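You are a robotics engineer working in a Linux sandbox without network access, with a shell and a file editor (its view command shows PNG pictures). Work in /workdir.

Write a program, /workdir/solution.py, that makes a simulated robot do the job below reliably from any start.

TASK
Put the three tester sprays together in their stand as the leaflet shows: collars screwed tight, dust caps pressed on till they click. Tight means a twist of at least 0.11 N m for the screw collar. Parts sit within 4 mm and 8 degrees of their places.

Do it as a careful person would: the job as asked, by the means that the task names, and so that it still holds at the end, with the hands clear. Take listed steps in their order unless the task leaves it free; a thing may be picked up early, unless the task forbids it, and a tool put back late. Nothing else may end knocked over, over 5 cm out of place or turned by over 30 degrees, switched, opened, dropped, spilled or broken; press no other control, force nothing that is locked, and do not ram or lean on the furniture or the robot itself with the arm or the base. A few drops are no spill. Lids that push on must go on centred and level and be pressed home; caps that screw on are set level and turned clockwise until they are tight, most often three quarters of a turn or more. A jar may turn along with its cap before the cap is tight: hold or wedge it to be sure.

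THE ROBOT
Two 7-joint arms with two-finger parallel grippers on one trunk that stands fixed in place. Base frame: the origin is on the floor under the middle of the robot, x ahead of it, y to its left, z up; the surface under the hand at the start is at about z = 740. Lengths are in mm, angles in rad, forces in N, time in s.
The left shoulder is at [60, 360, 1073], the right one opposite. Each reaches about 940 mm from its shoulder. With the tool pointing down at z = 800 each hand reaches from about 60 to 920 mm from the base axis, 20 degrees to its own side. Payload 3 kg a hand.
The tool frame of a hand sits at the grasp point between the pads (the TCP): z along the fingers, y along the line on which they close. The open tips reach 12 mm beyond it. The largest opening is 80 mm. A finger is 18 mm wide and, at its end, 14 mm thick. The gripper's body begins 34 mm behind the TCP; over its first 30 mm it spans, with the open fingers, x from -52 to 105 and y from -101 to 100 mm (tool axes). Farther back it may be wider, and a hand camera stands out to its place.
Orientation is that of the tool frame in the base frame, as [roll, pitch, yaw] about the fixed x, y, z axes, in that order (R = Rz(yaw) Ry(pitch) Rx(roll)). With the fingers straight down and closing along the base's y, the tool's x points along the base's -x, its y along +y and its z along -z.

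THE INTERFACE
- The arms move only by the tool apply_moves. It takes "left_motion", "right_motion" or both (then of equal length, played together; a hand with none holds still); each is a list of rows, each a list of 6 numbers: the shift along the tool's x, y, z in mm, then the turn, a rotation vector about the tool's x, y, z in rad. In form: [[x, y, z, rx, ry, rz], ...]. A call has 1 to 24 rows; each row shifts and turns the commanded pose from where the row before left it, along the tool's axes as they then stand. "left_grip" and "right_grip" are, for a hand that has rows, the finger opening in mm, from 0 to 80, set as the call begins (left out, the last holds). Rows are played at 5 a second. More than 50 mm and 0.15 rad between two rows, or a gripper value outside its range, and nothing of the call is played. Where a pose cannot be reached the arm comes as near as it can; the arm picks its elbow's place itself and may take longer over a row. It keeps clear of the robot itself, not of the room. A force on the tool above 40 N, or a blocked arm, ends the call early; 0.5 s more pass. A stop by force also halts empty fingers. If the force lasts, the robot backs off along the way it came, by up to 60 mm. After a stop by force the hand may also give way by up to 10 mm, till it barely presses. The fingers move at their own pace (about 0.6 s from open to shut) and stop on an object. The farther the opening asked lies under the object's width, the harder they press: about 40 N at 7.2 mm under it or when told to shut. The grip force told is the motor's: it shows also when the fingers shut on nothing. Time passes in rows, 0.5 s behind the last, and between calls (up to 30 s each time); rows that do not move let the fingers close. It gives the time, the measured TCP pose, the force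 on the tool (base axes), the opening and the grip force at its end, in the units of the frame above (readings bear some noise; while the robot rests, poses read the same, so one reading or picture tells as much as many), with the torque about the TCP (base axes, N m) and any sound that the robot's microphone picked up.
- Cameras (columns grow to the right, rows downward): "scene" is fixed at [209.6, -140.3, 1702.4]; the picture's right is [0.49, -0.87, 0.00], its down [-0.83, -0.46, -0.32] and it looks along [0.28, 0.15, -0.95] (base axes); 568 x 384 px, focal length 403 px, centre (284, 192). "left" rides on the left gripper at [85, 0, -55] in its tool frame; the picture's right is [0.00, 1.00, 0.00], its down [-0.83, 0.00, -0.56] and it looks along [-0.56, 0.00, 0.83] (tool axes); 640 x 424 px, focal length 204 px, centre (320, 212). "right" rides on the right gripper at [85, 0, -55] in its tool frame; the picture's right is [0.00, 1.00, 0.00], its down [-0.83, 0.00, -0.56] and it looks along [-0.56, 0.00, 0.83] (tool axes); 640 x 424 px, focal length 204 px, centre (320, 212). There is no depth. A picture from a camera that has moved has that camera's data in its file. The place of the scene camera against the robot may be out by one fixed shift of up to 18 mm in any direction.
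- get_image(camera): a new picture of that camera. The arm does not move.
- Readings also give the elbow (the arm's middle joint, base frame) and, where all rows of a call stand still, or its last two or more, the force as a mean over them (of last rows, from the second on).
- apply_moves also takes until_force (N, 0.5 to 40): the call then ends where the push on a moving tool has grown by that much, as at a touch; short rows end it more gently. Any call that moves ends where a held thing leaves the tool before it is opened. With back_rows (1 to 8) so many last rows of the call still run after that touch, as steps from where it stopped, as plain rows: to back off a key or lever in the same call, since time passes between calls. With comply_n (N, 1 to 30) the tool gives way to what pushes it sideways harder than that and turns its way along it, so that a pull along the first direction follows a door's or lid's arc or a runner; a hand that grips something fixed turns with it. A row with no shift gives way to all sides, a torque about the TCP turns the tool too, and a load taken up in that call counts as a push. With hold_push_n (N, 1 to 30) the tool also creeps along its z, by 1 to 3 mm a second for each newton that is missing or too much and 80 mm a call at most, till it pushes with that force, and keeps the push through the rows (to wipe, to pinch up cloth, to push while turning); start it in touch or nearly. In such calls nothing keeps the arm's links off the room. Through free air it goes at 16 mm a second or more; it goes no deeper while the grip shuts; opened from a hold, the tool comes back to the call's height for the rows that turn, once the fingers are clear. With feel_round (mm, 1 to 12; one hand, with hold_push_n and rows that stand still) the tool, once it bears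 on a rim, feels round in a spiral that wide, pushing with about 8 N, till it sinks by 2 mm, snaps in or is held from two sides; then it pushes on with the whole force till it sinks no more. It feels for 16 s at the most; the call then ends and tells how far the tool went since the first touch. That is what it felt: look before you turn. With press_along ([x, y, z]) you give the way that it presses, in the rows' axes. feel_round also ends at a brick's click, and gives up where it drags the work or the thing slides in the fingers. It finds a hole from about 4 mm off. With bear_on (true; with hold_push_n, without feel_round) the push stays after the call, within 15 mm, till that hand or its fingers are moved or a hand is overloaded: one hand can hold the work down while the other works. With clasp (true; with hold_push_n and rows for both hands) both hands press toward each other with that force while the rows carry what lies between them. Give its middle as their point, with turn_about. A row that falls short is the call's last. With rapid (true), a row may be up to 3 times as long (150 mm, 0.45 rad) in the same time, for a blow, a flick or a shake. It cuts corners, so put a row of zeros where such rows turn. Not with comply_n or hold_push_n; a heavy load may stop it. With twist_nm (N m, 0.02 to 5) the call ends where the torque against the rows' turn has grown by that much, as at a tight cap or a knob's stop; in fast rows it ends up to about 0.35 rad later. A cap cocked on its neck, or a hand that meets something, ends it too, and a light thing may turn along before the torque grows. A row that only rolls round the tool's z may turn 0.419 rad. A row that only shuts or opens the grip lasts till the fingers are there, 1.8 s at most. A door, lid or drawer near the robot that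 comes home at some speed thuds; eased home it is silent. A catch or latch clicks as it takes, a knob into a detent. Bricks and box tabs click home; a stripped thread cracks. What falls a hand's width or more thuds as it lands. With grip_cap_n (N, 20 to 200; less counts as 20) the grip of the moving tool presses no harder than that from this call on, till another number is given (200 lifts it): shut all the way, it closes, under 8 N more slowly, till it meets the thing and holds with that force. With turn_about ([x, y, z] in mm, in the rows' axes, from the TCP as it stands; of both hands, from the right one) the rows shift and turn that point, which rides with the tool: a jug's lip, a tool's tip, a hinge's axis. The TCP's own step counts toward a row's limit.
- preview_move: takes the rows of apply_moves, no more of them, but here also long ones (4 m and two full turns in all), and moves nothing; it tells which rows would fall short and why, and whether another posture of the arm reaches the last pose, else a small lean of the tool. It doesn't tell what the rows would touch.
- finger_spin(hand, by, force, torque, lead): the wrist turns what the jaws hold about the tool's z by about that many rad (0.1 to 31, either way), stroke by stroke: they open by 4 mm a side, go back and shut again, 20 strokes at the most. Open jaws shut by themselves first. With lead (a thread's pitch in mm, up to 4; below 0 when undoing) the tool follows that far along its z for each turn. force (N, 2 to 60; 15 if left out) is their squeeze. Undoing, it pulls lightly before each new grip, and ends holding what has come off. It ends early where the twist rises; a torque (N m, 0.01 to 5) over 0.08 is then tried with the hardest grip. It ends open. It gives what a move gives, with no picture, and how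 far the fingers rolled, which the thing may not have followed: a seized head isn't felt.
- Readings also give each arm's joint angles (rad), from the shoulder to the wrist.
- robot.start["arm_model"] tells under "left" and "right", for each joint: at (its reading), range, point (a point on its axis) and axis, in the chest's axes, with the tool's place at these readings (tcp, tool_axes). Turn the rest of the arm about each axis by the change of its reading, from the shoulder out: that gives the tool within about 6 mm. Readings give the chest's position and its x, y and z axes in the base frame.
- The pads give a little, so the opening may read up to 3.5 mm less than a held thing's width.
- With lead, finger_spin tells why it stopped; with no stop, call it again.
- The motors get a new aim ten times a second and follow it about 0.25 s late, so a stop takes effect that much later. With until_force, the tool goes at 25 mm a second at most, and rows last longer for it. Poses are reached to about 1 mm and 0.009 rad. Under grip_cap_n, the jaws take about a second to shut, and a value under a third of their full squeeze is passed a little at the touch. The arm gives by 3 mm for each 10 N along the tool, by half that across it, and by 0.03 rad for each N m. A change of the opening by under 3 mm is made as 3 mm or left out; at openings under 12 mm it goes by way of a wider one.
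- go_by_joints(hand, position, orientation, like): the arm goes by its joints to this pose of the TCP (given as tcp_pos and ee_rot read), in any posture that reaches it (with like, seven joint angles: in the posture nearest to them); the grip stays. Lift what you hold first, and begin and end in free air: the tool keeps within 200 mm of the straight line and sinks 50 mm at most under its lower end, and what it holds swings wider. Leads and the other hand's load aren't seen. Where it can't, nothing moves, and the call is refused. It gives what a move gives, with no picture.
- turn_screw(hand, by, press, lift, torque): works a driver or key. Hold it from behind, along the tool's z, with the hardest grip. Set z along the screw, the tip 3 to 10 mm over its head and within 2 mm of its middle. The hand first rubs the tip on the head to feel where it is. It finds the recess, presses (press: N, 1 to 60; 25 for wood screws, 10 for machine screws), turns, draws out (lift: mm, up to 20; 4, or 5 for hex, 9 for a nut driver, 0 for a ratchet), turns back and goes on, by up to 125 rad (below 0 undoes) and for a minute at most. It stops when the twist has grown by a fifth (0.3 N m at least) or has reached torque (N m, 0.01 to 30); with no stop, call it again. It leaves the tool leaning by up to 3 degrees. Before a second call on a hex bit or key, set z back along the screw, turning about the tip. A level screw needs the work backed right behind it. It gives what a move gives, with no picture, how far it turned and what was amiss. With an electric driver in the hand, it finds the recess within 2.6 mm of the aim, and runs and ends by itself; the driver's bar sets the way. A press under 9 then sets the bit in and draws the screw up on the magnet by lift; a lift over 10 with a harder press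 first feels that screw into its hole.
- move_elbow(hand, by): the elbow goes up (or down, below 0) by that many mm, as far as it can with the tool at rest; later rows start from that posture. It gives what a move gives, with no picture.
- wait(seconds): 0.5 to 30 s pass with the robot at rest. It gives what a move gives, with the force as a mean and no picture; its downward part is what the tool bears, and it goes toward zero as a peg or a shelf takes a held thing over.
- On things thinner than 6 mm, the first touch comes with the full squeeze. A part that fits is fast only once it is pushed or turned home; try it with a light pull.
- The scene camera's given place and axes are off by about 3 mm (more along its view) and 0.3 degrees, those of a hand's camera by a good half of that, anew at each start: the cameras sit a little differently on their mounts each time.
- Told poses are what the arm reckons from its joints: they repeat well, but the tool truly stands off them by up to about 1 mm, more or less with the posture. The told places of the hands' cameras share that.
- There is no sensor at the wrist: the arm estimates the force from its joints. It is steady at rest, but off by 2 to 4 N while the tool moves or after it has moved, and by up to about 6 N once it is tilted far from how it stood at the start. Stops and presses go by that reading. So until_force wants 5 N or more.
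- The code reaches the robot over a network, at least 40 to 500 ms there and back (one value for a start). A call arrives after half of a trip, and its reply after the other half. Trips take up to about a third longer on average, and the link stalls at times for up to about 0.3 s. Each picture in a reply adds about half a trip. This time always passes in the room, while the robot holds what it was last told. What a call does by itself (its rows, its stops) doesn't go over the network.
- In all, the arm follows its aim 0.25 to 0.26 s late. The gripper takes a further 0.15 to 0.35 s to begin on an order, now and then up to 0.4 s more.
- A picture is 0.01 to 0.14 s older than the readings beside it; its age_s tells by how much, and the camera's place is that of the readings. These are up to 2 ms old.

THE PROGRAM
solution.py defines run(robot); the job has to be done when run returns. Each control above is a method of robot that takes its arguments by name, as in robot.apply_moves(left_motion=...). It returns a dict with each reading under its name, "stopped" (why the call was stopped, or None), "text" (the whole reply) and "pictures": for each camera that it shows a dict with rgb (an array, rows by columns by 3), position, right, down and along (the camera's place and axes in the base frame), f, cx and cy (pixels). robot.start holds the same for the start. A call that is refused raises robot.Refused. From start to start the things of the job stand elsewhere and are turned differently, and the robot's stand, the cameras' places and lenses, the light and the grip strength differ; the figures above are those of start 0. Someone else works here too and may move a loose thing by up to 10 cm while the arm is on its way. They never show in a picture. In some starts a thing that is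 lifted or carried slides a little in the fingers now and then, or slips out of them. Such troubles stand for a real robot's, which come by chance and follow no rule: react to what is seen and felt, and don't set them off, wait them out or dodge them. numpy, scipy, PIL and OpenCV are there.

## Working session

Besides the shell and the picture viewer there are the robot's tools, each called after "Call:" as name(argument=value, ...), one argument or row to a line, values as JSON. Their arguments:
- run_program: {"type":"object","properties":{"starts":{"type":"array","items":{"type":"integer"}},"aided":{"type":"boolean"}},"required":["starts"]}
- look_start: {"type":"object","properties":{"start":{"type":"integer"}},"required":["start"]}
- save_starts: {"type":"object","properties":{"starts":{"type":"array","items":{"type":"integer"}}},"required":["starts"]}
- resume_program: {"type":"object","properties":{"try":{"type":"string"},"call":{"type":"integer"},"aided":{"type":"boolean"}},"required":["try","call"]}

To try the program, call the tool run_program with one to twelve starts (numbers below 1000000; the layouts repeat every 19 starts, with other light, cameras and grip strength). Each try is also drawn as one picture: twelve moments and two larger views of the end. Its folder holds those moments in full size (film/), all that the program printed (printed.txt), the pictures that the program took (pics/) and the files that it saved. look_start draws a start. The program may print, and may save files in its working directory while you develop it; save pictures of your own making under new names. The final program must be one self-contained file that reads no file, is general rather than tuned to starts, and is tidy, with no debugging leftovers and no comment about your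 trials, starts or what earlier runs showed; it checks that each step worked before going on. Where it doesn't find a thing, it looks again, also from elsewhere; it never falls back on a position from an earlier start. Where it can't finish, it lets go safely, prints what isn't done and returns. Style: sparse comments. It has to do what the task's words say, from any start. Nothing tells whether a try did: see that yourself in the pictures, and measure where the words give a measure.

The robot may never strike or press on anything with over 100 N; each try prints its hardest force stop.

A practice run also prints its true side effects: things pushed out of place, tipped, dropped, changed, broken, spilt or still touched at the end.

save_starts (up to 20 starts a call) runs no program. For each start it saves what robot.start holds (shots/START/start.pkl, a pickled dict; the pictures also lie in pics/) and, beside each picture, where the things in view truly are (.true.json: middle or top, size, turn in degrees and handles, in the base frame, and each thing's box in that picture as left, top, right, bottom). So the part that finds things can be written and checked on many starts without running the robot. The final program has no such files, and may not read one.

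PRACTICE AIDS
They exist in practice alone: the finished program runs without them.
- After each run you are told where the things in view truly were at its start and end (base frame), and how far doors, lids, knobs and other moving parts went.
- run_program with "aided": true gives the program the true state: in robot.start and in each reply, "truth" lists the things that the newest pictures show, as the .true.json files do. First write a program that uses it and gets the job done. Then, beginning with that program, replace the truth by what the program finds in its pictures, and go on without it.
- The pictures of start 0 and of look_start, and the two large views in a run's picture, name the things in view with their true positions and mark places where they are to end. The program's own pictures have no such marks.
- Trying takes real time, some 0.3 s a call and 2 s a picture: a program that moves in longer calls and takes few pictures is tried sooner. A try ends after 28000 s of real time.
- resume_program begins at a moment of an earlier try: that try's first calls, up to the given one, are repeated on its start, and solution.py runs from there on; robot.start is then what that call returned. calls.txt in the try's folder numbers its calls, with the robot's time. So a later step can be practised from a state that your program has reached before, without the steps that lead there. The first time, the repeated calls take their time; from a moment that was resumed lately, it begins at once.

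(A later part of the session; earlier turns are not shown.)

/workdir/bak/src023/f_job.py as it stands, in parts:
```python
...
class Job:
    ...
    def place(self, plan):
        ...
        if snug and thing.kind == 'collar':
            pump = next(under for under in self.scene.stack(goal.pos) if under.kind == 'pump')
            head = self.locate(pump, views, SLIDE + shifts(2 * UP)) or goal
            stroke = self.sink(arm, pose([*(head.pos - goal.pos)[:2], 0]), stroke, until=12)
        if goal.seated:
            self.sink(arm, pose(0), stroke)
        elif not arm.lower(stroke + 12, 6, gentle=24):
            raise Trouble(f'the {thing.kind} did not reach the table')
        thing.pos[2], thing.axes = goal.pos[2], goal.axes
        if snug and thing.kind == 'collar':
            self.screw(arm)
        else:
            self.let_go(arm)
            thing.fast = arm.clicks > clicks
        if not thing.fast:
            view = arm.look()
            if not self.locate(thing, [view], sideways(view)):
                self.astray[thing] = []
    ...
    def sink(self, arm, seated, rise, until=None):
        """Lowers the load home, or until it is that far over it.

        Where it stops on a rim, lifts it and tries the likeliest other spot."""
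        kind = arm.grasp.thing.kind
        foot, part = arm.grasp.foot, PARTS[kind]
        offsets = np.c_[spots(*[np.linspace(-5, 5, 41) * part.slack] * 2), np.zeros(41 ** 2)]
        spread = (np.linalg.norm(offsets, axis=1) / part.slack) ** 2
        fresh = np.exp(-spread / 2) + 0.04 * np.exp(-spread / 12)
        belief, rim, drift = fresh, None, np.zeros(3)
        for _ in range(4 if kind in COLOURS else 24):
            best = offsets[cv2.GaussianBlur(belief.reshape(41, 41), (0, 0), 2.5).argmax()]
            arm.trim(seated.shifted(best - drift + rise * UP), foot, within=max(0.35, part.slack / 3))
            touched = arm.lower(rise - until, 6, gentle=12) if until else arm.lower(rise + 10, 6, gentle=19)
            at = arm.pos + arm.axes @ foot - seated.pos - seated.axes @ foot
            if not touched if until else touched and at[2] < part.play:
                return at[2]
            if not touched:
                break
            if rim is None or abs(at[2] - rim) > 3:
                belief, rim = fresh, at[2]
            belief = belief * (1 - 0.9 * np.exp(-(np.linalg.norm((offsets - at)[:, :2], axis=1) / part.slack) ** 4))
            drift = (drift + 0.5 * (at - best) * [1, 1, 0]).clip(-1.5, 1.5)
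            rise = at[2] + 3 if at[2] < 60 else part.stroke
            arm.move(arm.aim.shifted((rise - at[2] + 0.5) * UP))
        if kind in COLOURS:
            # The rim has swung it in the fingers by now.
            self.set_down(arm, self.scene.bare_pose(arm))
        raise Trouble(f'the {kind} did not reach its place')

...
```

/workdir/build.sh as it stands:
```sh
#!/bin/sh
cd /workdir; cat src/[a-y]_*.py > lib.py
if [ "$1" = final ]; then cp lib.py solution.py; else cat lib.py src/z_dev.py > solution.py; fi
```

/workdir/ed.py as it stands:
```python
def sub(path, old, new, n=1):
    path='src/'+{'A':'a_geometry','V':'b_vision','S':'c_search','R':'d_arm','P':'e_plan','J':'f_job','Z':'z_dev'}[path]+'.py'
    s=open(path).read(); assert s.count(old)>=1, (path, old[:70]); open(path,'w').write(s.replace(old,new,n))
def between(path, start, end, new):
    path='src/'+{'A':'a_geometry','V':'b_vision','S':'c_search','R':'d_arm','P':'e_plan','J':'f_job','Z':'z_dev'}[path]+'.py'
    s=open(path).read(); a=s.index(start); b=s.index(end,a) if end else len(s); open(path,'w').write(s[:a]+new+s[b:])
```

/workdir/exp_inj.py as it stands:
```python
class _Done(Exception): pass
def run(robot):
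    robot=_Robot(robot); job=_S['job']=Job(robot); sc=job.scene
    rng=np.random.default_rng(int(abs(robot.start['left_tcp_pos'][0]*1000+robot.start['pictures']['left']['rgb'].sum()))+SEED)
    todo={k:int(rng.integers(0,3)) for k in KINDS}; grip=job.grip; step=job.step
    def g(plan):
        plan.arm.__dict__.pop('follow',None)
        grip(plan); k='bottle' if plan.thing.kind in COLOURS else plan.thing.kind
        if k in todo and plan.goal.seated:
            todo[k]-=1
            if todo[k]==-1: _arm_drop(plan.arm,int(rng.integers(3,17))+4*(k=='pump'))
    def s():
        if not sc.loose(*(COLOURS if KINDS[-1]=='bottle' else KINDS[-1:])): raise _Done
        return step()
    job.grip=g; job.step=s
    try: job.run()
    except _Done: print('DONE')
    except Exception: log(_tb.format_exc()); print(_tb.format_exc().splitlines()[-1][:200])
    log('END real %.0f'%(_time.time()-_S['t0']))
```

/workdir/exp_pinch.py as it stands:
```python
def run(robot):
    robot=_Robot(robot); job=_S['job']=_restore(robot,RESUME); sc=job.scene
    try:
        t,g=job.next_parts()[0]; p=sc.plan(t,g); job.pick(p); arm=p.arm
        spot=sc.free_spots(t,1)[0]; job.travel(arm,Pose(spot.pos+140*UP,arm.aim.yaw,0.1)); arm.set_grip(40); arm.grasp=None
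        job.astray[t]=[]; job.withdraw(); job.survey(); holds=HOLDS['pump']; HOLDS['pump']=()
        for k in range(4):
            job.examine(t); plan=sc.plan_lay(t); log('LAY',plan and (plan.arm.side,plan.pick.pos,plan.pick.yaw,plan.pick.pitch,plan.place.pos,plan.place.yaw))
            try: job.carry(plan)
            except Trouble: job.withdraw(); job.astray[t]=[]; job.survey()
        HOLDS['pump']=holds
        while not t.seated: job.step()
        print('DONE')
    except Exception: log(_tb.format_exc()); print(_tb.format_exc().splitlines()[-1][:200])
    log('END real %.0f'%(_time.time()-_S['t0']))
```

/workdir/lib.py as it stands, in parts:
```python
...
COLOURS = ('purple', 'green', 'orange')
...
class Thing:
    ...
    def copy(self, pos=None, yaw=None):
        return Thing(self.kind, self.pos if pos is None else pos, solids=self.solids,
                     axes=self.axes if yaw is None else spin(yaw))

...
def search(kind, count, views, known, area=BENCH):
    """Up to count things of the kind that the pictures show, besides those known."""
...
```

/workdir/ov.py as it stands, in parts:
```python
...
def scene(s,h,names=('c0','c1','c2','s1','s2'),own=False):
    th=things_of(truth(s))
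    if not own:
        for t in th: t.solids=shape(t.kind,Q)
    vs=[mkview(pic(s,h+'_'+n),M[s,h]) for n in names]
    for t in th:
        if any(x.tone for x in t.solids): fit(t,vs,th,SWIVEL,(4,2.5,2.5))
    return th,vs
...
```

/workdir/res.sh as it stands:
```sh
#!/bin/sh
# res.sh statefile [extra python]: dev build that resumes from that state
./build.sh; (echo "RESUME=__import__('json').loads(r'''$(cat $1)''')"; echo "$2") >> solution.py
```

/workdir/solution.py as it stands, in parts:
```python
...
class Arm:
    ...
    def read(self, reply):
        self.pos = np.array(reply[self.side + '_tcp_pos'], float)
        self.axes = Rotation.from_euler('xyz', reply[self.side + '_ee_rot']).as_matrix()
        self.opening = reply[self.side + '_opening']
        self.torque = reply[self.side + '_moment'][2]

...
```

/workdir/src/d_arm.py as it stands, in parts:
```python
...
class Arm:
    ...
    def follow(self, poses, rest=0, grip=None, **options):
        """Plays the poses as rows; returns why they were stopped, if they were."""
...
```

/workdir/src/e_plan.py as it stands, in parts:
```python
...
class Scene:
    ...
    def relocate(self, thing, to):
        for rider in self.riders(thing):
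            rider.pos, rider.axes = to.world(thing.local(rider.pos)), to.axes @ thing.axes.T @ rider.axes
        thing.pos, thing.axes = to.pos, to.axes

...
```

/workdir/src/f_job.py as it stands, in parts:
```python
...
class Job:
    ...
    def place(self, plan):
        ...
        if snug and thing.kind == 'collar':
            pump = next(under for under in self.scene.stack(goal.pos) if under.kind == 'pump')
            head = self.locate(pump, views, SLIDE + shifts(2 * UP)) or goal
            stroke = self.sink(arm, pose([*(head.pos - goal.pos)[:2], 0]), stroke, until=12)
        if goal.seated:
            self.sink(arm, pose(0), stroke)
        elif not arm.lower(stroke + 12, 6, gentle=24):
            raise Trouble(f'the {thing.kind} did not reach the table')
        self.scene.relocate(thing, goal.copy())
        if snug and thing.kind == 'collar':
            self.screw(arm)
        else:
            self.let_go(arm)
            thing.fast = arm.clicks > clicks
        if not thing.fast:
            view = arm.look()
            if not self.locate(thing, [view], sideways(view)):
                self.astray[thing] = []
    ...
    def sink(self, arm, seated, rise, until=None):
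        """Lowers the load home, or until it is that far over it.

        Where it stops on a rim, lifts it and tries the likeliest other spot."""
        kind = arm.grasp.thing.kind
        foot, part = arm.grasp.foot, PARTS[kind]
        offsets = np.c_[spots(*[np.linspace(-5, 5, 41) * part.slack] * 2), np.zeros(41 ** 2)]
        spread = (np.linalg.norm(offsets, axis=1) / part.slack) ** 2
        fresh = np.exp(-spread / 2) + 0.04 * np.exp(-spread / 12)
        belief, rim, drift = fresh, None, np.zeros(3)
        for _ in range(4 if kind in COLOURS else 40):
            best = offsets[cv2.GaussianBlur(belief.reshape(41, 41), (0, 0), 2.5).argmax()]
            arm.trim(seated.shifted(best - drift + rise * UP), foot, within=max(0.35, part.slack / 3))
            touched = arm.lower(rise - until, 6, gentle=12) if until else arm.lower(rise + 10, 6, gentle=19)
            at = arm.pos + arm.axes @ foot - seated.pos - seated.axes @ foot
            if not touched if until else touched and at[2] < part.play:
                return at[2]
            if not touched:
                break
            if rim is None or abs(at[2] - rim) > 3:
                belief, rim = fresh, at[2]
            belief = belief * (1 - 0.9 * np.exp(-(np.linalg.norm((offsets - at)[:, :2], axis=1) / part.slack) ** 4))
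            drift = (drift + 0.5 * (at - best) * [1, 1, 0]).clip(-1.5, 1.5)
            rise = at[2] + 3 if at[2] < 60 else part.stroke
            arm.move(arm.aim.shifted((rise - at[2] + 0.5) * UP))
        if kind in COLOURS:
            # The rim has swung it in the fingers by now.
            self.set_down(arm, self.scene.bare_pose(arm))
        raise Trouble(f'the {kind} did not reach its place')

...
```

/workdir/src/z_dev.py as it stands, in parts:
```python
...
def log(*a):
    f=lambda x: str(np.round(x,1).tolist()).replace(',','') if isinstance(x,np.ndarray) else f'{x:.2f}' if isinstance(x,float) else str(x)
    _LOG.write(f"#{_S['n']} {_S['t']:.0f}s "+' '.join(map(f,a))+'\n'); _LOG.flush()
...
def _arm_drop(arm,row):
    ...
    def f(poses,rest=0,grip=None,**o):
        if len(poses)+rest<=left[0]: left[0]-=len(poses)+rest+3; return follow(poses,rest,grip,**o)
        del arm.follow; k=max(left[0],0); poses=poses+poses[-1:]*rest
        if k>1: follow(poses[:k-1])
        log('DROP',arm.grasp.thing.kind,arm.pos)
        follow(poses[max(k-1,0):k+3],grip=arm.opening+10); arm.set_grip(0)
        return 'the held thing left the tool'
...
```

Call:
resume_program(
  try="025_start6",
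  call=146,
  aided=true,
)

```text
start 6: the program ran to its end; ended at 370 s after 29 calls; force stops 0; side effects: ts pump0 on the floor; picture: runs/026_start6/film.png
truly, at the start (base frame, mm): tester stand middle [602.0, 125.0, 758.0], turned -88.0 degrees; purple spray bottle middle [408.0, 38.0, 799.0], turned 51.0 degrees; mist pump middle [510.0, 316.0, 823.0], turned -93.0 degrees; green spray bottle middle [642.0, -64.0, 799.0], turned -157.0 degrees; mist pump middle [558.0, 313.0, 823.0], turned -93.0 degrees; orange spray bottle middle [472.0, -36.0, 799.0], turned 150.0 degrees; mist pump middle [606.0, 311.0, 823.0], turned -93.0 degrees; tester sign middle [481.0, 107.0, 767.0], turned -89.0 degrees; screw collar middle [783.0, 314.0, 752.0], turned 20.0 degrees; dust cap middle [425.0, 293.0, 756.0], turned 150.0 degrees; screw collar middle [420.0, -102.0, 752.0], turned 35.0 degrees; dust cap middle [409.0, 211.0, 756.0], turned 131.0 degrees; screw collar middle [511.0, -120.0, 752.0], turned 38.0 degrees; dust cap middle [731.0, 154.0, 756.0], turned 162.0 degrees; pump holder middle [558.0, 313.0, 801.0], turned -93.0 degrees; laundry bar carton middle [459.0, 415.0, 749.0], turned -90.0 degrees
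truly, at the end (base frame, mm): tester stand middle [602.0, 125.0, 758.0], turned -88.0 degrees; purple spray bottle middle [611.0, 202.0, 809.0], turned 92.0 degrees; green spray bottle middle [615.0, 126.0, 809.0], turned 92.0 degrees; mist pump middle [558.0, 313.0, 823.0], turned -93.0 degrees; orange spray bottle middle [617.0, 47.0, 809.0], turned 92.0 degrees; mist pump middle [606.0, 311.0, 823.0], turned -93.0 degrees; tester sign middle [481.0, 107.0, 767.0], turned -89.0 degrees; screw collar middle [783.0, 314.0, 752.0], turned 20.0 degrees; dust cap middle [425.0, 293.0, 756.0], turned 150.0 degrees; screw collar middle [420.0, -102.0, 752.0], turned 35.0 degrees; dust cap middle [409.0, 211.0, 756.0], turned 131.0 degrees; screw collar middle [511.0, -120.0, 752.0], turned 38.0 degrees; dust cap middle [601.0, -104.0, 756.0], turned 131.0 degrees; side frame middle [825.0, -485.0, 847.0], turned -90.0 degrees; side frame middle [825.0, -537.0, 847.0], turned -90.0 degrees; header sign middle [825.0, -433.0, 786.0], turned 0.0 degrees
truly, parts that move: green mailer right front ear turns from 90 (shut) to 0 (open) degrees: -0 at the start, -0 to -0 on the way, -0 at the end; green mailer front wall turns from 90 (shut) to 0 (open) degrees: 0 at the start, 0 to 0 on the way, 0 at the end; green mailer right inner wall turns from 90 (shut) to 0 (open) degrees: 0 at the start, 0 to 0 on the way, 0 at the end
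<run_path>.Trouble: the pump does not show from close by
```

```bash
cd /workdir && sed -i 's/spot=sc.free_spots(t,1)\[0\]; job.travel(arm,Pose(spot.pos+140\*UP,arm.aim.yaw,0.1))/job.travel(arm,Pose((560,-45,740+120),0,0.5))/' exp_pinch.py && ./res.sh runs/025_start6/state146s.json; cat exp_pinch.py >> solution.py; grep -E "FALLEN|TROUBLE" runs/026_start6/log.txt | cut -c1-150
```

```text
#171 353s   FALLEN pump 6 [965.6 -590.4 790.1] tilt 86 TRUE[-316.3 847.8 28.1] dyaw 8.3 tilt 0
#175 370s   FALLEN pump 8 NONE
#175 370s TROUBLE in examine the pump does not show from close by
```

Call:
resume_program(
  try="025_start6",
  call=146,
  aided=true,
)

```text
start 6: the program ran to its end; ended at 400 s after 47 calls; force stops 0; side effects: none; picture: runs/027_start6/film.png
truly, at the start (base frame, mm): tester stand middle [602.0, 125.0, 758.0], turned -88.0 degrees; purple spray bottle middle [408.0, 38.0, 799.0], turned 51.0 degrees; mist pump middle [510.0, 316.0, 823.0], turned -93.0 degrees; green spray bottle middle [642.0, -64.0, 799.0], turned -157.0 degrees; mist pump middle [558.0, 313.0, 823.0], turned -93.0 degrees; orange spray bottle middle [472.0, -36.0, 799.0], turned 150.0 degrees; mist pump middle [606.0, 311.0, 823.0], turned -93.0 degrees; tester sign middle [481.0, 107.0, 767.0], turned -89.0 degrees; screw collar middle [783.0, 314.0, 752.0], turned 20.0 degrees; dust cap middle [425.0, 293.0, 756.0], turned 150.0 degrees; screw collar middle [420.0, -102.0, 752.0], turned 35.0 degrees; dust cap middle [409.0, 211.0, 756.0], turned 131.0 degrees; screw collar middle [511.0, -120.0, 752.0], turned 38.0 degrees; dust cap middle [731.0, 154.0, 756.0], turned 162.0 degrees; pump holder middle [558.0, 313.0, 801.0], turned -93.0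 degrees; laundry bar carton middle [459.0, 415.0, 749.0], turned -90.0 degrees
truly, at the end (base frame, mm): tester stand middle [602.0, 125.0, 758.0], turned -88.0 degrees; purple spray bottle middle [611.0, 202.0, 809.0], turned 92.0 degrees; mist pump middle [615.0, -40.0, 748.0], turned -90.0 degrees; green spray bottle middle [615.0, 126.0, 809.0], turned 92.0 degrees; mist pump middle [558.0, 313.0, 823.0], turned -93.0 degrees; orange spray bottle middle [617.0, 47.0, 809.0], turned 92.0 degrees; mist pump middle [606.0, 311.0, 823.0], turned -93.0 degrees; tester sign middle [481.0, 107.0, 767.0], turned -89.0 degrees; screw collar middle [783.0, 314.0, 752.0], turned 20.0 degrees; dust cap middle [425.0, 293.0, 756.0], turned 150.0 degrees; screw collar middle [420.0, -102.0, 752.0], turned 35.0 degrees; dust cap middle [409.0, 211.0, 756.0], turned 131.0 degrees; screw collar middle [511.0, -120.0, 752.0], turned 38.0 degrees; dust cap middle [601.0, -104.0, 756.0], turned 131.0 degrees; sign holder middle [481.0, 107.0, 749.0], turned 1.0 degrees; green mailer right front ear middle [426.0, 592.0, 741.0], turned to -0.0 degrees (shut 90.0, open 0.0)
truly, parts that move: green mailer back wall turns from 90 (shut) to 0 (open) degrees: -0 at the start, -0 to -0 on the way, -0 at the end; green mailer right front ear turns from 90 (shut) to 0 (open) degrees: -0 at the start, -0 to -0 on the way, -0 at the end; green mailer right inner wall turns from 90 (shut) to 0 (open) degrees: 0 at the start, 0 to 0 on the way, 0 at the end; green mailer right outer wall turns from 90 (shut) to 0 (open) degrees: -0 at the start, -0 to -0 on the way, -0 at the end; green mailer right wall top turns from 90 (shut) to 0 (open) degrees: 0 at the start, 0 to 0 on the way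, 0 at the end
<run_path>.Trouble: the pump does not show from close by
```

```bash
cd /workdir && grep -E "FALLEN|TROUBLE|LAY|PICK|SET_DOWN|\{" runs/027_start6/log.txt | cut -c1-170 | tail -22
```

```text
#163 340s     l 10 {'grip': 80.0} [559.6 -0.0 1045.6] yaw 2.094 F [-0.4 1.0 -1.7] Mz -0.17 op 79.90 
#166 348s     r 12 {'grip': 80.0} [399.5 -169.3 1044.3] yaw -3.142 F [-2.3 0.7 1.4] Mz 0.31 op 79.90 
#168 350s     r 8 {'grip': 80.0} [659.0 -169.6 1043.9] yaw -3.142 F [-2.3 2.6 0.3] Mz 0.18 op 79.90 
#170 353s     r 10 {'grip': 80.0} [558.7 0.9 1043.0] yaw -2.091 F [-3.3 2.8 1.2] Mz 0.15 op 79.90 
#171 353s   FALLEN pump 6 [684.3 -44.0 743.0] tilt 85 TRUE[-1.5 -0.6 -1.0] dyaw 42.0 tilt 85
#172 365s     r 7 {'grip': 80.0} [575.1 -45.2 847.9] yaw -1.470 F [-3.4 2.9 0.7] Mz 0.18 op 79.90 
#174 368s     r 12 {'grip': 80.0} [575.6 -44.6 833.2] yaw -2.869 F [-3.6 0.4 2.8] Mz 0.34 op 79.90 
#175 368s   FALLEN pump 8 [684.1 -43.8 743.8] tilt 85 TRUE[-1.3 -0.8 -1.5] dyaw 34.0 tilt 85
#175 368s LAY ('right', array([575.5253356 , -58.89069217, 754.        ]), 1.5764462255034788, 0.0, array([401.52361284, -29.69778025, 752.19747124]), np.float64(1.576446
#175 368s PICK pump right cost 20 at [684. -44. 744.] yaw 90 pitch 0 to [510. -15. 742.] spot real 86
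#176 372s     r 5 {'grip': 28.0} [575.9 -58.8 824.7] yaw -2.965 F [-4.2 0.9 0.9] Mz 0.25 op 27.70 
#182 382s     r 10 {'until_force': 8} [575.4 -64.3 754.4] yaw -1.567 F [-1.8 2.8 3.0] Mz 0.38 op 27.70 
#184 384s     r 1 {'grip': 0.0} [575.5 -58.6 754.4] yaw -1.567 F [-2.1 0.9 -0.2] Mz 0.20 op 0.00 
#185 386s SET_DOWN  real 107
#187 391s     r 21 {'until_force': 6} [402.3 -29.2 752.8] yaw -1.566 F [-1.8 1.9 1.0] Mz 0.45 op 0.00 stopped in row 11 (right hand): TOUCH
#188 393s     r 1 {'grip': 23.0} [402.3 -29.2 752.8] yaw -1.566 F [-2.5 1.3 0.0] Mz 0.42 op 23.00 
#190 396s     r 6 {'grip': 80.0} [401.5 -14.6 845.5] yaw -1.347 F [-3.1 2.0 1.2] Mz 0.23 op 79.90 
#192 399s     r 12 {'grip': 80.0} [402.2 -14.6 830.6] yaw -2.745 F [-2.7 3.0 0.6] Mz 0.22 op 79.90 
#193 399s   FALLEN pump 2 NONE
#193 399s TROUBLE in examine the pump does not show from close by
    job.examine(t); plan=sc.plan_lay(t); log('LAY',plan and (plan.arm.side,plan.pick.pos,plan.pick.yaw,plan.pick.pitch,plan.place.pos,plan.place.yaw))
    raise Trouble(f'the {thing.kind} does not show from close by')
```

```bash
cd /workdir && cp /tmp/e_before.py src/e_plan.py && cp bak/src023/d_arm.py src/ && cp bak/src023/f_job.py src/ && PYTHONPATH=. python3 - <<'E'
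from ed import *
sub('J',"        thing.pos[2], thing.axes = goal.pos[2], goal.axes\n","        self.scene.relocate(thing, goal.copy())\n")
sub('J',"range(4 if kind in COLOURS else 24)","range(4 if kind in COLOURS else 40)")
sub('Z',"        if len(poses)+rest<=left[0]:","        if not arm.grasp: del arm.follow; return follow(poses,rest,grip,**o)\n        if len(poses)+rest<=left[0]:")
E
diff bak/src023/e_plan.py src/e_plan.py; ./build.sh; for s in 0 2 4 6 8 10 12 14; do echo -n "$s: "; awk '/DROP (purple|green|orange)/{f=1} /PICK pump/{f=0} f' runs/025_start$s/log.txt | grep -E "DROP|FALLEN|PICK" | head -5 | sed -E 's/^#[0-9]+ [0-9]+s +//; s/ TRUE.*//; s/ real.*//; s/cost.* to//' | tr '\n' ';' | cut -c1-260; echo; done
```

```text
0: DROP green [577.4 7.6 912.0];FALLEN green 6 [606.4 7.1 802.1] tilt 115;FALLEN green 8 [606.4 6.8 801.7] tilt 115;PICK green right  [ 656. -192.  758.] spot;FALLEN green 2 [654.9 -191.7 757.3] tilt 89;

2: DROP orange [439.8 -181.8 857.8];FALLEN orange 6 [433.2 -184.1 740.0] tilt 0;FALLEN orange 8 [433.3 -184.0 740.0] tilt 0;PICK orange right  [ 666. -151.  750.] seat;

4: DROP purple [439.9 -272.7 857.7];FALLEN purple 6 [441.2 -272.6 740.0] tilt 0;FALLEN purple 8 [440.8 -272.1 740.0] tilt 0;PICK purple right  [714. -19. 750.] seat;

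6: DROP green [620.9 83.6 908.4];FALLEN green 6 [586.3 122.6 800.5] tilt 89;FALLEN green 8 [586.1 122.2 800.5] tilt 90;PICK green right  [563. -85. 765.] spot;FALLEN green 2 [563.8 -84.3 765.3] tilt 90;

8: DROP green [712.5 -212.4 883.2];FALLEN green 6 [711.2 -203.8 755.9] tilt 90;FALLEN green 8 [710.5 -203.2 757.1] tilt 90;PICK purple right  [675.  -9. 750.] seat;PICK green right  [ 585. -250.  758.] spot;

10: DROP purple [728.4 -28.4 857.6];FALLEN purple 6 [727.8 -28.6 740.0] tilt 0;FALLEN purple 8 [728.3 -28.4 740.0] tilt 0;PICK purple right  [618.  47. 750.] seat;PICK green right  [616. -29. 750.] seat;

12: DROP orange [642.0 -315.4 857.6];FALLEN orange 6 [646.9 -315.3 740.0] tilt 0;FALLEN orange 8 [642.5 -314.8 740.0] tilt 0;PICK orange right  [ 611. -206.  750.] seat;FALLEN orange 6 [644.1 -313.2 740.0] tilt 0;

14: DROP purple [538.6 -273.0 856.7];FALLEN purple 6 [540.6 -272.4 740.0] tilt 0;FALLEN purple 8 [540.6 -272.7 740.0] tilt 0;PICK purple right  [669.  12. 750.] seat;PICK orange right  [ 666. -143.  750.] seat;
```

```bash
cd /workdir && ./build.sh; (echo "SEED=1; KINDS=('collar','cap')"; cat exp_inj.py) >> solution.py; python3 -c "import ast;ast.parse(open('solution.py').read())"
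```

```text
(no output)
```

Call:
run_program(
  starts=[1,3,5,7,11,15],
  aided=true,
)

```text
start 1: the program ran to its end; ended at 925 s after 510 calls; force stops 0; side effects: none; picture: runs/028_start1/film.png
truly, at the start (base frame, mm): tester stand middle [717.0, -26.0, 758.0], turned -94.0 degrees; purple spray bottle middle [836.0, -94.0, 799.0], turned -75.0 degrees; mist pump middle [682.0, 160.0, 823.0], turned -100.0 degrees; green spray bottle middle [571.0, -198.0, 799.0], turned 100.0 degrees; mist pump middle [729.0, 152.0, 823.0], turned -100.0 degrees; orange spray bottle middle [540.0, -20.0, 799.0], turned -94.0 degrees; mist pump middle [777.0, 143.0, 823.0], turned -100.0 degrees; tester sign middle [606.0, -22.0, 767.0], turned -100.0 degrees; screw collar middle [482.0, -61.0, 752.0], turned -28.0 degrees; dust cap middle [512.0, -178.0, 756.0], turned 93.0 degrees; screw collar middle [638.0, -207.0, 752.0], turned 179.0 degrees; dust cap middle [753.0, -273.0, 756.0], turned -93.0 degrees; screw collar middle [494.0, 198.0, 752.0], turned -16.0 degrees; dust cap middle [517.0, 100.0, 756.0], turned 98.0 degrees; pump holder middle [729.0, 152.0, 801.0], turned -100.0 degrees; laundry bar carton middle [559.0, 265.0, 749.0], turned -90.0 degrees
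truly, at the end (base frame, mm): tester stand middle [717.0, -26.0, 758.0], turned -94.0 degrees; purple spray bottle middle [735.0, 51.0, 809.0], turned -93.0 degrees; green spray bottle middle [729.0, -27.0, 809.0], turned 87.0 degrees; orange spray bottle middle [723.0, -104.0, 809.0], turned -92.0 degrees; mist pump middle [724.0, -105.0, 829.0], turned -90.0 degrees; tester sign middle [603.0, -21.0, 767.0], turned -99.0 degrees; screw collar middle [729.0, -27.0, 869.0], turned -41.0 degrees; dust cap middle [735.0, 51.0, 889.0], turned 99.0 degrees; screw collar middle [723.0, -104.0, 869.0], turned 153.0 degrees; dust cap middle [729.0, -27.0, 889.0], turned -77.0 degrees; screw collar middle [735.0, 51.0, 869.0], turned -58.0 degrees; dust cap middle [645.0, 70.0, 753.0], turned 101.0 degrees; green mailer front wall middle [525.0, 545.0, 741.0], turned to 0.0 degrees (shut 90.0, open 0.0); green mailer right front ear middle [526.0, 442.0, 741.0], turned to -0.0 degrees (shut 90.0, open 0.0); green mailer middle [610.0, 545.0, 741.0], turned -90.0 degrees; green mailer left outer wall middle [610.0, 659.0, 741.0], turned to -0.0 degrees (shut 90.0, open 0.0)
truly, parts that move: green mailer front wall turns from 90 (shut) to 0 (open) degrees: 0 at the start, 0 to 0 on the way, 0 at the end; green mailer left front ear turns from 90 (shut) to 0 (open) degrees: -0 at the start, -0 to -0 on the way, -0 at the end; green mailer left outer wall turns from 90 (shut) to 0 (open) degrees: -0 at the start, -0 to -0 on the way, -0 at the end; green mailer right inner wall turns from 90 (shut) to 0 (open) degrees: 0 at the start, 0 to 0 on the way, 0 at the end; green mailer right front ear turns from 90 (shut) to 0 (open) degrees: -0 at the start, -0 to -0 on the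 way, -0 at the end
Trouble: the right arm was stopped: the held thing left the tool.
Trouble: the left arm was stopped: the held thing left the tool.
Trouble: no way to take the cap to its place.
Trouble: no way to take the cap to its place.
Trouble: no way to take the cap to its place.
Not done: 1 x sign, 1 x cap

start 3: the program ran to its end; ended at 781 s after 382 calls; force stops 0; side effects: none; picture: runs/028_start3/film.png
truly, at the start (base frame, mm): tester stand middle [702.0, 2.0, 758.0], turned -93.0 degrees; purple spray bottle middle [655.0, -160.0, 799.0], turned 27.0 degrees; mist pump middle [695.0, 193.0, 823.0], turned -75.0 degrees; green spray bottle middle [765.0, -160.0, 799.0], turned 164.0 degrees; mist pump middle [742.0, 205.0, 823.0], turned -75.0 degrees; orange spray bottle middle [804.0, 30.0, 799.0], turned -99.0 degrees; mist pump middle [788.0, 217.0, 823.0], turned -75.0 degrees; tester sign middle [571.0, -36.0, 767.0], turned -112.0 degrees; screw collar middle [507.0, 224.0, 752.0], turned 91.0 degrees; dust cap middle [496.0, -175.0, 756.0], turned -49.0 degrees; screw collar middle [473.0, -84.0, 752.0], turned 171.0 degrees; dust cap middle [554.0, 208.0, 756.0], turned 14.0 degrees; screw collar middle [574.0, 121.0, 752.0], turned -92.0 degrees; dust cap middle [588.0, -217.0, 756.0], turned 80.0 degrees; pump holder middle [742.0, 205.0, 801.0], turned -75.0 degrees; laundry bar carton middle [559.0, 315.0, 749.0], turned -90.0 degrees
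truly, at the end (base frame, mm): tester stand middle [702.0, 2.0, 758.0], turned -93.0 degrees; purple spray bottle middle [720.0, 79.0, 809.0], turned 87.0 degrees; green spray bottle middle [714.0, 1.0, 809.0], turned -94.0 degrees; orange spray bottle middle [710.0, -76.0, 809.0], turned -93.0 degrees; mist pump middle [709.0, -75.0, 829.0], turned -93.0 degrees; tester sign middle [571.0, -36.0, 767.0], turned -112.0 degrees; screw collar middle [720.0, 79.0, 869.0], turned -156.0 degrees; dust cap middle [714.0, 1.0, 889.0], turned -23.0 degrees; screw collar middle [710.0, -76.0, 869.0], turned -173.0 degrees; dust cap middle [720.0, 79.0, 889.0], turned 12.0 degrees; screw collar middle [714.0, 1.0, 869.0], turned -130.0 degrees; dust cap middle [710.0, -76.0, 890.0], turned 122.0 degrees; sign holder middle [571.0, -36.0, 749.0], turned -22.0 degrees; tester spray leaflet middle [998.0, -33.0, 873.0], turned -105.0 degrees; pump holder middle [742.0, 205.0, 801.0], turned -75.0 degrees; green mailer front wall middle [525.0, 595.0, 741.0], turned to 0.0 degrees (shut 90.0, open 0.0)
truly, parts that move: green mailer front wall turns from 90 (shut) to 0 (open) degrees: 0 at the start, 0 to 0 on the way, 0 at the end; green mailer right front ear turns from 90 (shut) to 0 (open) degrees: -0 at the start, -0 to -0 on the way, -0 at the end; green mailer left front ear turns from 90 (shut) to 0 (open) degrees: -0 at the start, -0 to -0 on the way, -0 at the end
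Trouble: the left arm was stopped: the held thing left the tool.
Trouble: the right arm was stopped: the held thing left the tool.
DONE

start 5: the program ran to its end; ended at 559 s after 271 calls; force stops 0; side effects: none; picture: runs/028_start5/film.png
truly, at the start (base frame, mm): tester stand middle [554.0, -9.0, 758.0], turned -84.0 degrees; purple spray bottle middle [554.0, -225.0, 799.0], turned 30.0 degrees; mist pump middle [555.0, 213.0, 823.0], turned -83.0 degrees; green spray bottle middle [685.0, -35.0, 799.0], turned 93.0 degrees; mist pump middle [602.0, 218.0, 823.0], turned -83.0 degrees; orange spray bottle middle [673.0, 59.0, 799.0], turned 90.0 degrees; mist pump middle [650.0, 224.0, 823.0], turned -83.0 degrees; tester sign middle [442.0, 38.0, 767.0], turned -78.0 degrees; screw collar middle [419.0, 163.0, 752.0], turned -63.0 degrees; dust cap middle [642.0, 127.0, 756.0], turned 2.0 degrees; screw collar middle [357.0, 186.0, 752.0], turned 167.0 degrees; dust cap middle [646.0, -163.0, 756.0], turned 106.0 degrees; screw collar middle [421.0, -164.0, 752.0], turned 141.0 degrees; dust cap middle [345.0, -27.0, 756.0], turned 8.0 degrees; pump holder middle [602.0, 218.0, 801.0], turned -83.0 degrees; cistern blocks carton middle [549.0, 315.0, 749.0], turned -90.0 degrees
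truly, at the end (base frame, mm): tester stand middle [554.0, -9.0, 758.0], turned -84.0 degrees; purple spray bottle middle [559.0, 71.0, 809.0], turned 97.0 degrees; mist pump middle [559.0, 70.0, 829.0], turned -88.0 degrees; green spray bottle middle [567.0, -8.0, 809.0], turned 96.0 degrees; mist pump middle [568.0, -8.0, 829.0], turned -83.0 degrees; orange spray bottle middle [575.0, -84.0, 809.0], turned 96.0 degrees; mist pump middle [574.0, -84.0, 829.0], turned -83.0 degrees; tester sign middle [442.0, 38.0, 767.0], turned -78.0 degrees; screw collar middle [567.0, -8.0, 869.0], turned -72.0 degrees; dust cap middle [642.0, 127.0, 756.0], turned 2.0 degrees; screw collar middle [450.0, 117.0, 755.0], turned 104.0 degrees; dust cap middle [646.0, -163.0, 756.0], turned 106.0 degrees; screw collar middle [559.0, 71.0, 869.0], turned 141.0 degrees; dust cap middle [345.0, -27.0, 756.0], turned 8.0 degrees; green mailer front wall middle [375.0, 595.0, 741.0], turned to 0.0 degrees (shut 90.0, open 0.0); green mailer right front ear middle [376.0, 492.0, 741.0], turned to -0.0 degrees (shut 90.0, open 0.0)
truly, parts that move: green mailer front wall turns from 90 (shut) to 0 (open) degrees: 0 at the start, 0 to 0 on the way, 0 at the end; green mailer right front ear turns from 90 (shut) to 0 (open) degrees: -0 at the start, -0 to -0 on the way, -0 at the end
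Trouble: the left arm was stopped: the held thing left the tool.
Trouble: no way to take the collar to its place.
Trouble: no way to take the collar to its place.
Trouble: no way to take the collar to its place.
Not done: 1 x sign, 3 x cap, 1 x collar

start 7: the program ran to its end; ended at 945 s after 416 calls; force stops 0; side effects: none; picture: runs/028_start7/film.png
truly, at the start (base frame, mm): tester stand middle [669.0, 115.0, 758.0], turned -88.0 degrees; purple spray bottle middle [553.0, -92.0, 799.0], turned -74.0 degrees; mist pump middle [624.0, 290.0, 823.0], turned -88.0 degrees; green spray bottle middle [855.0, -108.0, 799.0], turned 44.0 degrees; mist pump middle [672.0, 292.0, 823.0], turned -88.0 degrees; orange spray bottle middle [697.0, -68.0, 799.0], turned 40.0 degrees; mist pump middle [720.0, 294.0, 823.0], turned -88.0 degrees; tester sign middle [555.0, 111.0, 767.0], turned -95.0 degrees; screw collar middle [560.0, 284.0, 752.0], turned 87.0 degrees; dust cap middle [508.0, 292.0, 756.0], turned 179.0 degrees; screw collar middle [448.0, 74.0, 752.0], turned 3.0 degrees; dust cap middle [470.0, -18.0, 756.0], turned 6.0 degrees; screw collar middle [787.0, 153.0, 752.0], turned 176.0 degrees; dust cap middle [454.0, -121.0, 756.0], turned -127.0 degrees; pump holder middle [672.0, 292.0, 801.0], turned -88.0 degrees; laundry bar carton middle [509.0, 415.0, 749.0], turned -90.0 degrees
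truly, at the end (base frame, mm): tester stand middle [669.0, 115.0, 758.0], turned -88.0 degrees; purple spray bottle middle [678.0, 194.0, 809.0], turned 94.0 degrees; green spray bottle middle [681.0, 115.0, 809.0], turned 94.0 degrees; orange spray bottle middle [684.0, 37.0, 809.0], turned 93.0 degrees; mist pump middle [685.0, 38.0, 829.0], turned -85.0 degrees; tester sign middle [555.0, 111.0, 767.0], turned -95.0 degrees; screw collar middle [681.0, 115.0, 869.0], turned 6.0 degrees; dust cap middle [604.0, 236.0, 756.0], turned -140.0 degrees; screw collar middle [684.0, 37.0, 869.0], turned -13.0 degrees; dust cap middle [681.0, 115.0, 889.0], turned 18.0 degrees; screw collar middle [678.0, 194.0, 869.0], turned 162.0 degrees; dust cap middle [678.0, 194.0, 889.0], turned -94.0 degrees; green mailer right front ear middle [476.0, 592.0, 741.0], turned to -0.0 degrees (shut 90.0, open 0.0); green mailer front wall middle [475.0, 695.0, 741.0], turned to 0.0 degrees (shut 90.0, open 0.0); green mailer right outer wall middle [559.0, 582.0, 741.0], turned to -0.0 degrees (shut 90.0, open 0.0); green mailer right wall top middle [559.0, 548.0, 741.0], turned to 0.0 degrees (shut 90.0, open 0.0)
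truly, parts that move: green mailer right front ear turns from 90 (shut) to 0 (open) degrees: -0 at the start, -0 to -0 on the way, -0 at the end; green mailer front wall turns from 90 (shut) to 0 (open) degrees: 0 at the start, 0 to 0 on the way, 0 at the end; green mailer right outer wall turns from 90 (shut) to 0 (open) degrees: -0 at the start, -0 to -0 on the way, -0 at the end; green mailer right inner wall turns from 90 (shut) to 0 (open) degrees: 0 at the start, 0 to 0 on the way, 0 at the end; green mailer right wall top turns from 90 (shut) to 0 (open) degrees: 0 at the start, 0 to 0 on the way, 0 at the end
Trouble: the left arm was stopped: the held thing left the tool.
Trouble: the left arm was stopped: the held thing left the tool.
Trouble: no way to take the cap to its place.
Trouble: no way to take the cap to its place.
Trouble: no way to take the cap to its place.
Not done: 1 x sign, 1 x cap

start 11: the program ran to its end; ended at 874 s after 405 calls; force stops 0; side effects: none; picture: runs/028_start11/film.png
truly, at the start (base frame, mm): tester stand middle [789.0, 71.0, 758.0], turned 81.0 degrees; purple spray bottle middle [739.0, -144.0, 799.0], turned 133.0 degrees; mist pump middle [739.0, 265.0, 823.0], turned -77.0 degrees; green spray bottle middle [865.0, -132.0, 799.0], turned -27.0 degrees; mist pump middle [786.0, 275.0, 823.0], turned -77.0 degrees; orange spray bottle middle [618.0, -130.0, 799.0], turned 93.0 degrees; mist pump middle [832.0, 286.0, 823.0], turned -77.0 degrees; tester sign middle [678.0, 68.0, 767.0], turned -78.0 degrees; screw collar middle [640.0, 305.0, 752.0], turned 72.0 degrees; dust cap middle [537.0, 287.0, 756.0], turned 32.0 degrees; screw collar middle [571.0, -38.0, 752.0], turned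 4.0 degrees; dust cap middle [543.0, 58.0, 756.0], turned 153.0 degrees; screw collar middle [591.0, 153.0, 752.0], turned -1.0 degrees; dust cap middle [601.0, 84.0, 756.0], turned 173.0 degrees; laundry bar carton middle [609.0, 365.0, 749.0], turned -90.0 degrees; pump holder middle [786.0, 275.0, 801.0], turned -77.0 degrees
truly, at the end (base frame, mm): tester stand middle [789.0, 71.0, 758.0], turned 81.0 degrees; purple spray bottle middle [766.0, -4.0, 809.0], turned -97.0 degrees; green spray bottle middle [778.0, 72.0, 809.0], turned -98.0 degrees; orange spray bottle middle [789.0, 150.0, 809.0], turned -97.0 degrees; mist pump middle [789.0, 150.0, 829.0], turned 95.0 degrees; tester sign middle [678.0, 68.0, 767.0], turned -79.0 degrees; screw collar middle [789.0, 150.0, 869.0], turned 70.0 degrees; dust cap middle [730.0, 116.0, 753.0], turned -161.0 degrees; screw collar middle [766.0, -4.0, 869.0], turned -10.0 degrees; dust cap middle [778.0, 72.0, 889.0], turned 163.0 degrees; screw collar middle [778.0, 72.0, 869.0], turned -32.0 degrees; dust cap middle [766.0, -4.0, 889.0], turned 164.0 degrees; green mailer right front ear middle [576.0, 542.0, 741.0], turned to -0.0 degrees (shut 90.0, open 0.0); green mailer front wall middle [575.0, 645.0, 741.0], turned to 0.0 degrees (shut 90.0, open 0.0); green mailer left front ear middle [576.0, 748.0, 741.0], turned to -0.0 degrees (shut 90.0, open 0.0)
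truly, parts that move: green mailer right front ear turns from 90 (shut) to 0 (open) degrees: -0 at the start, -0 to -0 on the way, -0 at the end; green mailer front wall turns from 90 (shut) to 0 (open) degrees: 0 at the start, 0 to 0 on the way, 0 at the end; green mailer right inner wall turns from 90 (shut) to 0 (open) degrees: 0 at the start, 0 to 0 on the way, 0 at the end; green mailer left front ear turns from 90 (shut) to 0 (open) degrees: -0 at the start, -0 to -0 on the way, -0 at the end
Trouble: the left arm was stopped: stopped in row 6 (left hand): the held thing left the tool; the commanded pose is now the measured one.
Trouble: the left arm was stopped: the held thing left the tool.
Trouble: the left arm was stopped: the held thing left the tool.
Trouble: no way to take the cap to its place.
Trouble: no way to take the cap to its place.
Trouble: no way to take the cap to its place.
Not done: 1 x sign, 1 x cap

start 15: the program ran to its end; ended at 804 s after 399 calls; force stops 0; side effects: none; picture: runs/028_start15/film.png
truly, at the start (base frame, mm): tester stand middle [556.0, -46.0, 758.0], turned -89.0 degrees; purple spray bottle middle [670.0, -170.0, 799.0], turned -162.0 degrees; mist pump middle [549.0, 164.0, 823.0], turned -105.0 degrees; green spray bottle middle [599.0, -279.0, 799.0], turned 108.0 degrees; mist pump middle [595.0, 152.0, 823.0], turned -105.0 degrees; orange spray bottle middle [460.0, -207.0, 799.0], turned 69.0 degrees; mist pump middle [642.0, 140.0, 823.0], turned -105.0 degrees; tester sign middle [466.0, -14.0, 767.0], turned -86.0 degrees; screw collar middle [328.0, -80.0, 752.0], turned -18.0 degrees; dust cap middle [375.0, -13.0, 756.0], turned 40.0 degrees; screw collar middle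 [390.0, -206.0, 752.0], turned 139.0 degrees; dust cap middle [508.0, -274.0, 756.0], turned -38.0 degrees; screw collar middle [417.0, 106.0, 752.0], turned 37.0 degrees; dust cap middle [450.0, -292.0, 756.0], turned -24.0 degrees; pump holder middle [595.0, 152.0, 801.0], turned -105.0 degrees; cistern blocks carton middle [549.0, 265.0, 749.0], turned -90.0 degrees
truly, at the end (base frame, mm): tester stand middle [556.0, -46.0, 758.0], turned -89.0 degrees; purple spray bottle middle [567.0, 32.0, 809.0], turned -86.0 degrees; green spray bottle middle [569.0, -46.0, 809.0], turned 92.0 degrees; orange spray bottle middle [570.0, -124.0, 809.0], turned 93.0 degrees; mist pump middle [571.0, -124.0, 829.0], turned -87.0 degrees; tester sign middle [465.0, -13.0, 767.0], turned -87.0 degrees; screw collar middle [570.0, -124.0, 869.0], turned -73.0 degrees; dust cap middle [567.0, 32.0, 889.0], turned 39.0 degrees; screw collar middle [567.0, 32.0, 869.0], turned 137.0 degrees; dust cap middle [569.0, -46.0, 889.0], turned -16.0 degrees; screw collar middle [569.0, -46.0, 869.0], turned 6.0 degrees; dust cap middle [492.0, -84.0, 757.0], turned -44.0 degrees; green mailer front wall middle [375.0, 545.0, 741.0], turned to 0.0 degrees (shut 90.0, open 0.0); green mailer left front ear middle [376.0, 648.0, 741.0], turned to -0.0 degrees (shut 90.0, open 0.0); green mailer middle [460.0, 545.0, 741.0], turned -90.0 degrees; green mailer right front ear middle [376.0, 442.0, 741.0], turned to -0.0 degrees (shut 90.0, open 0.0)
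truly, parts that move: green mailer front wall turns from 90 (shut) to 0 (open) degrees: 0 at the start, 0 to 0 on the way, 0 at the end; green mailer left front ear turns from 90 (shut) to 0 (open) degrees: -0 at the start, -0 to -0 on the way, -0 at the end; green mailer right front ear turns from 90 (shut) to 0 (open) degrees: -0 at the start, -0 to -0 on the way, -0 at the end
Trouble: the left arm was stopped: the held thing left the tool.
Trouble: the left arm was stopped: the held thing left the tool.
Trouble: no way to take the cap to its place.
Trouble: no way to take the cap to its place.
Trouble: no way to take the cap to its place.
Not done: 1 x sign, 1 x cap
```

```bash
cd /workdir && cat > nat.py <<'E'
import glob,re,collections
tot=collections.Counter(); ev=[]; runs=0; hit=0
for f in sorted(glob.glob('runs/0[12]*/log.txt')):
    cur=None;k=0;t0=0; e=[]; inj=False
    for l in open(f):
        m=re.match(r'#(\d+) (\d+)s +(.*)',l)
        if not m: continue
        n,t,r=int(m[1]),int(m[2]),m[3]
        if r.startswith('PICK'):
            cur=r.split()[1]; cur='bottle' if cur in('purple','green','orange') else cur; k+=1; tot[cur]+=1; inj=False
        if "'grip': 0.0" in r: t0=t
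        if r.startswith('DROP'): inj=True
        if 'left the tool' in r and not r.startswith('TROUBLE') and not inj: e.append(f'{cur}/{k}/+{t-t0}s')
        m=re.search(r'inhand (\w+) n dfoot \[(\S+) (\S+) (\S+)\]',r)
        if m and abs(float(m[4]))>3: e.append(f'slide-{cur}/{k}/{m[4]}')
    runs+=1
    if e: hit+=1; print(f[5:-8],*e)
print(runs,hit,dict(tot))
E
python3 nat.py
```

```text
020_start10 bottle/2/+4s
020_start8 bottle/4/+2s bottle/5/+4s
020_start9 sign/16/+1s
022_start19 pump/4/+313s
022_start8 bottle/3/+1s
023_start36 bottle/8/+4s sign/21/+9s
023_start37 bottle/1/+1s bottle/1/+3s
023_start40 sign/17/+2s
024_start37 pump/5/+15s slide-collar/8/3.1
024_start40 bottle/3/+1s
025_start0 pump/7/+17s
025_start10 slide-bottle/2/14.6 slide-bottle/4/5.5
025_start12 bottle/1/+2s bottle/6/+1s pump/11/+2s
025_start4 bottle/3/+1s
028_start11 pump/6/+2s
69 15 {'bottle': 219, 'pump': 186, 'collar': 162, 'cap': 140, 'sign': 39}
```

```bash
cd /workdir && grep -hE "TROUBLE in (pick|place|press|push_sign|tighten|survey|examine) " runs/01[5-9]*/log.txt runs/02*/log.txt | sed -E 's/^#[0-9]+ [0-9]+s TROUBLE in //; s/(purple|green|orange)/bottle/; s/(left|right) arm/arm/; s/: stopped in row [0-9]+ \((left|right) hand\)//; s/;.*//' | sort | uniq -c | sort -rn | cut -c1-120 | head -24; grep -lE "(stand|sign|collar|cap|holder) (is not where it was$|seems to have moved)" runs/*/log.txt | tr '\n' ' '
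python3 - <<'E'
import ast,collections,re
s=open('/workdir/lib.py').read(); t=ast.parse(s)
names=[]
for n in ast.walk(t):
    if isinstance(n,(ast.FunctionDef,ast.ClassDef)): names.append(n.name)
    if isinstance(n,ast.Name) and isinstance(n.ctx,ast.Store): names.append(n.id)
    if isinstance(n,ast.Attribute) and isinstance(n.ctx,ast.Store): names.append(n.attr)
    if isinstance(n,ast.arg): names.append(n.arg)
print([n for n in set(names) if len(re.findall(r'\b'+n+r'\b',s))<2])
for f in ast.walk(t):
    if isinstance(f,ast.FunctionDef):
        st={n.id for n in ast.walk(f) if isinstance(n,ast.Name) and isinstance(n.ctx,ast.Store)}|{a.arg for a in f.args.args}
        ld={n.id for n in ast.walk(f) if isinstance(n,ast.Name) and isinstance(n.ctx,ast.Load)}
        u=st-ld-{'_','self'}
        if u: print(f.name,u)
print([(i+1,len(l)) for i,l in enumerate(s.split('\n')) if len(l)>120])
E
```

```text
     65 place the arm was stopped: the held thing left the tool
     14 pick the arm was stopped: the held thing left the tool
      7 place the sign is not where it was set down
      7 pick the sign is not where it was
      5 place the collar did not reach its place
      4 place the sign did not reach its place
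      4 place the pump did not reach its place
      4 pick the arm fell short
      3 survey not found: bottle
      3 press the cap did not click
      3 place the cap did not reach its place
      3 place the bottle has left the hand
      3 pick the collar is not where it was
      2 survey not found: bottle, sign
      2 place there is no room to set the sign down
      2 place the sign is not where it was
      2 place the bottle did not reach its place
      2 place the arm fell short
      2 pick the hand touched something on its way down to the pump holder
      2 pick the cap is not where it was
      2 examine the pump does not show from close by
      1 place the pump is not where it was
      1 place the collar is not where it was set down
      1 place the collar does not get tight
runs/020_start12/log.txt runs/020_start15/log.txt runs/020_start5/log.txt runs/020_start7/log.txt runs/020_start8/log.txt runs/020_start9/log.txt runs/021_start19/log.txt runs/021_start27/log.txt runs/023_start32/log.txt runs/023_start34/log.txt runs/023_start39/log.txt ['ray']
[(119, 122), (442, 121), (448, 124), (449, 128), (554, 121), (595, 124), (1119, 121), (1129, 129), (1131, 132), (1186, 123), (1291, 124), (1362, 122), (1680, 129), (1746, 124)]
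```

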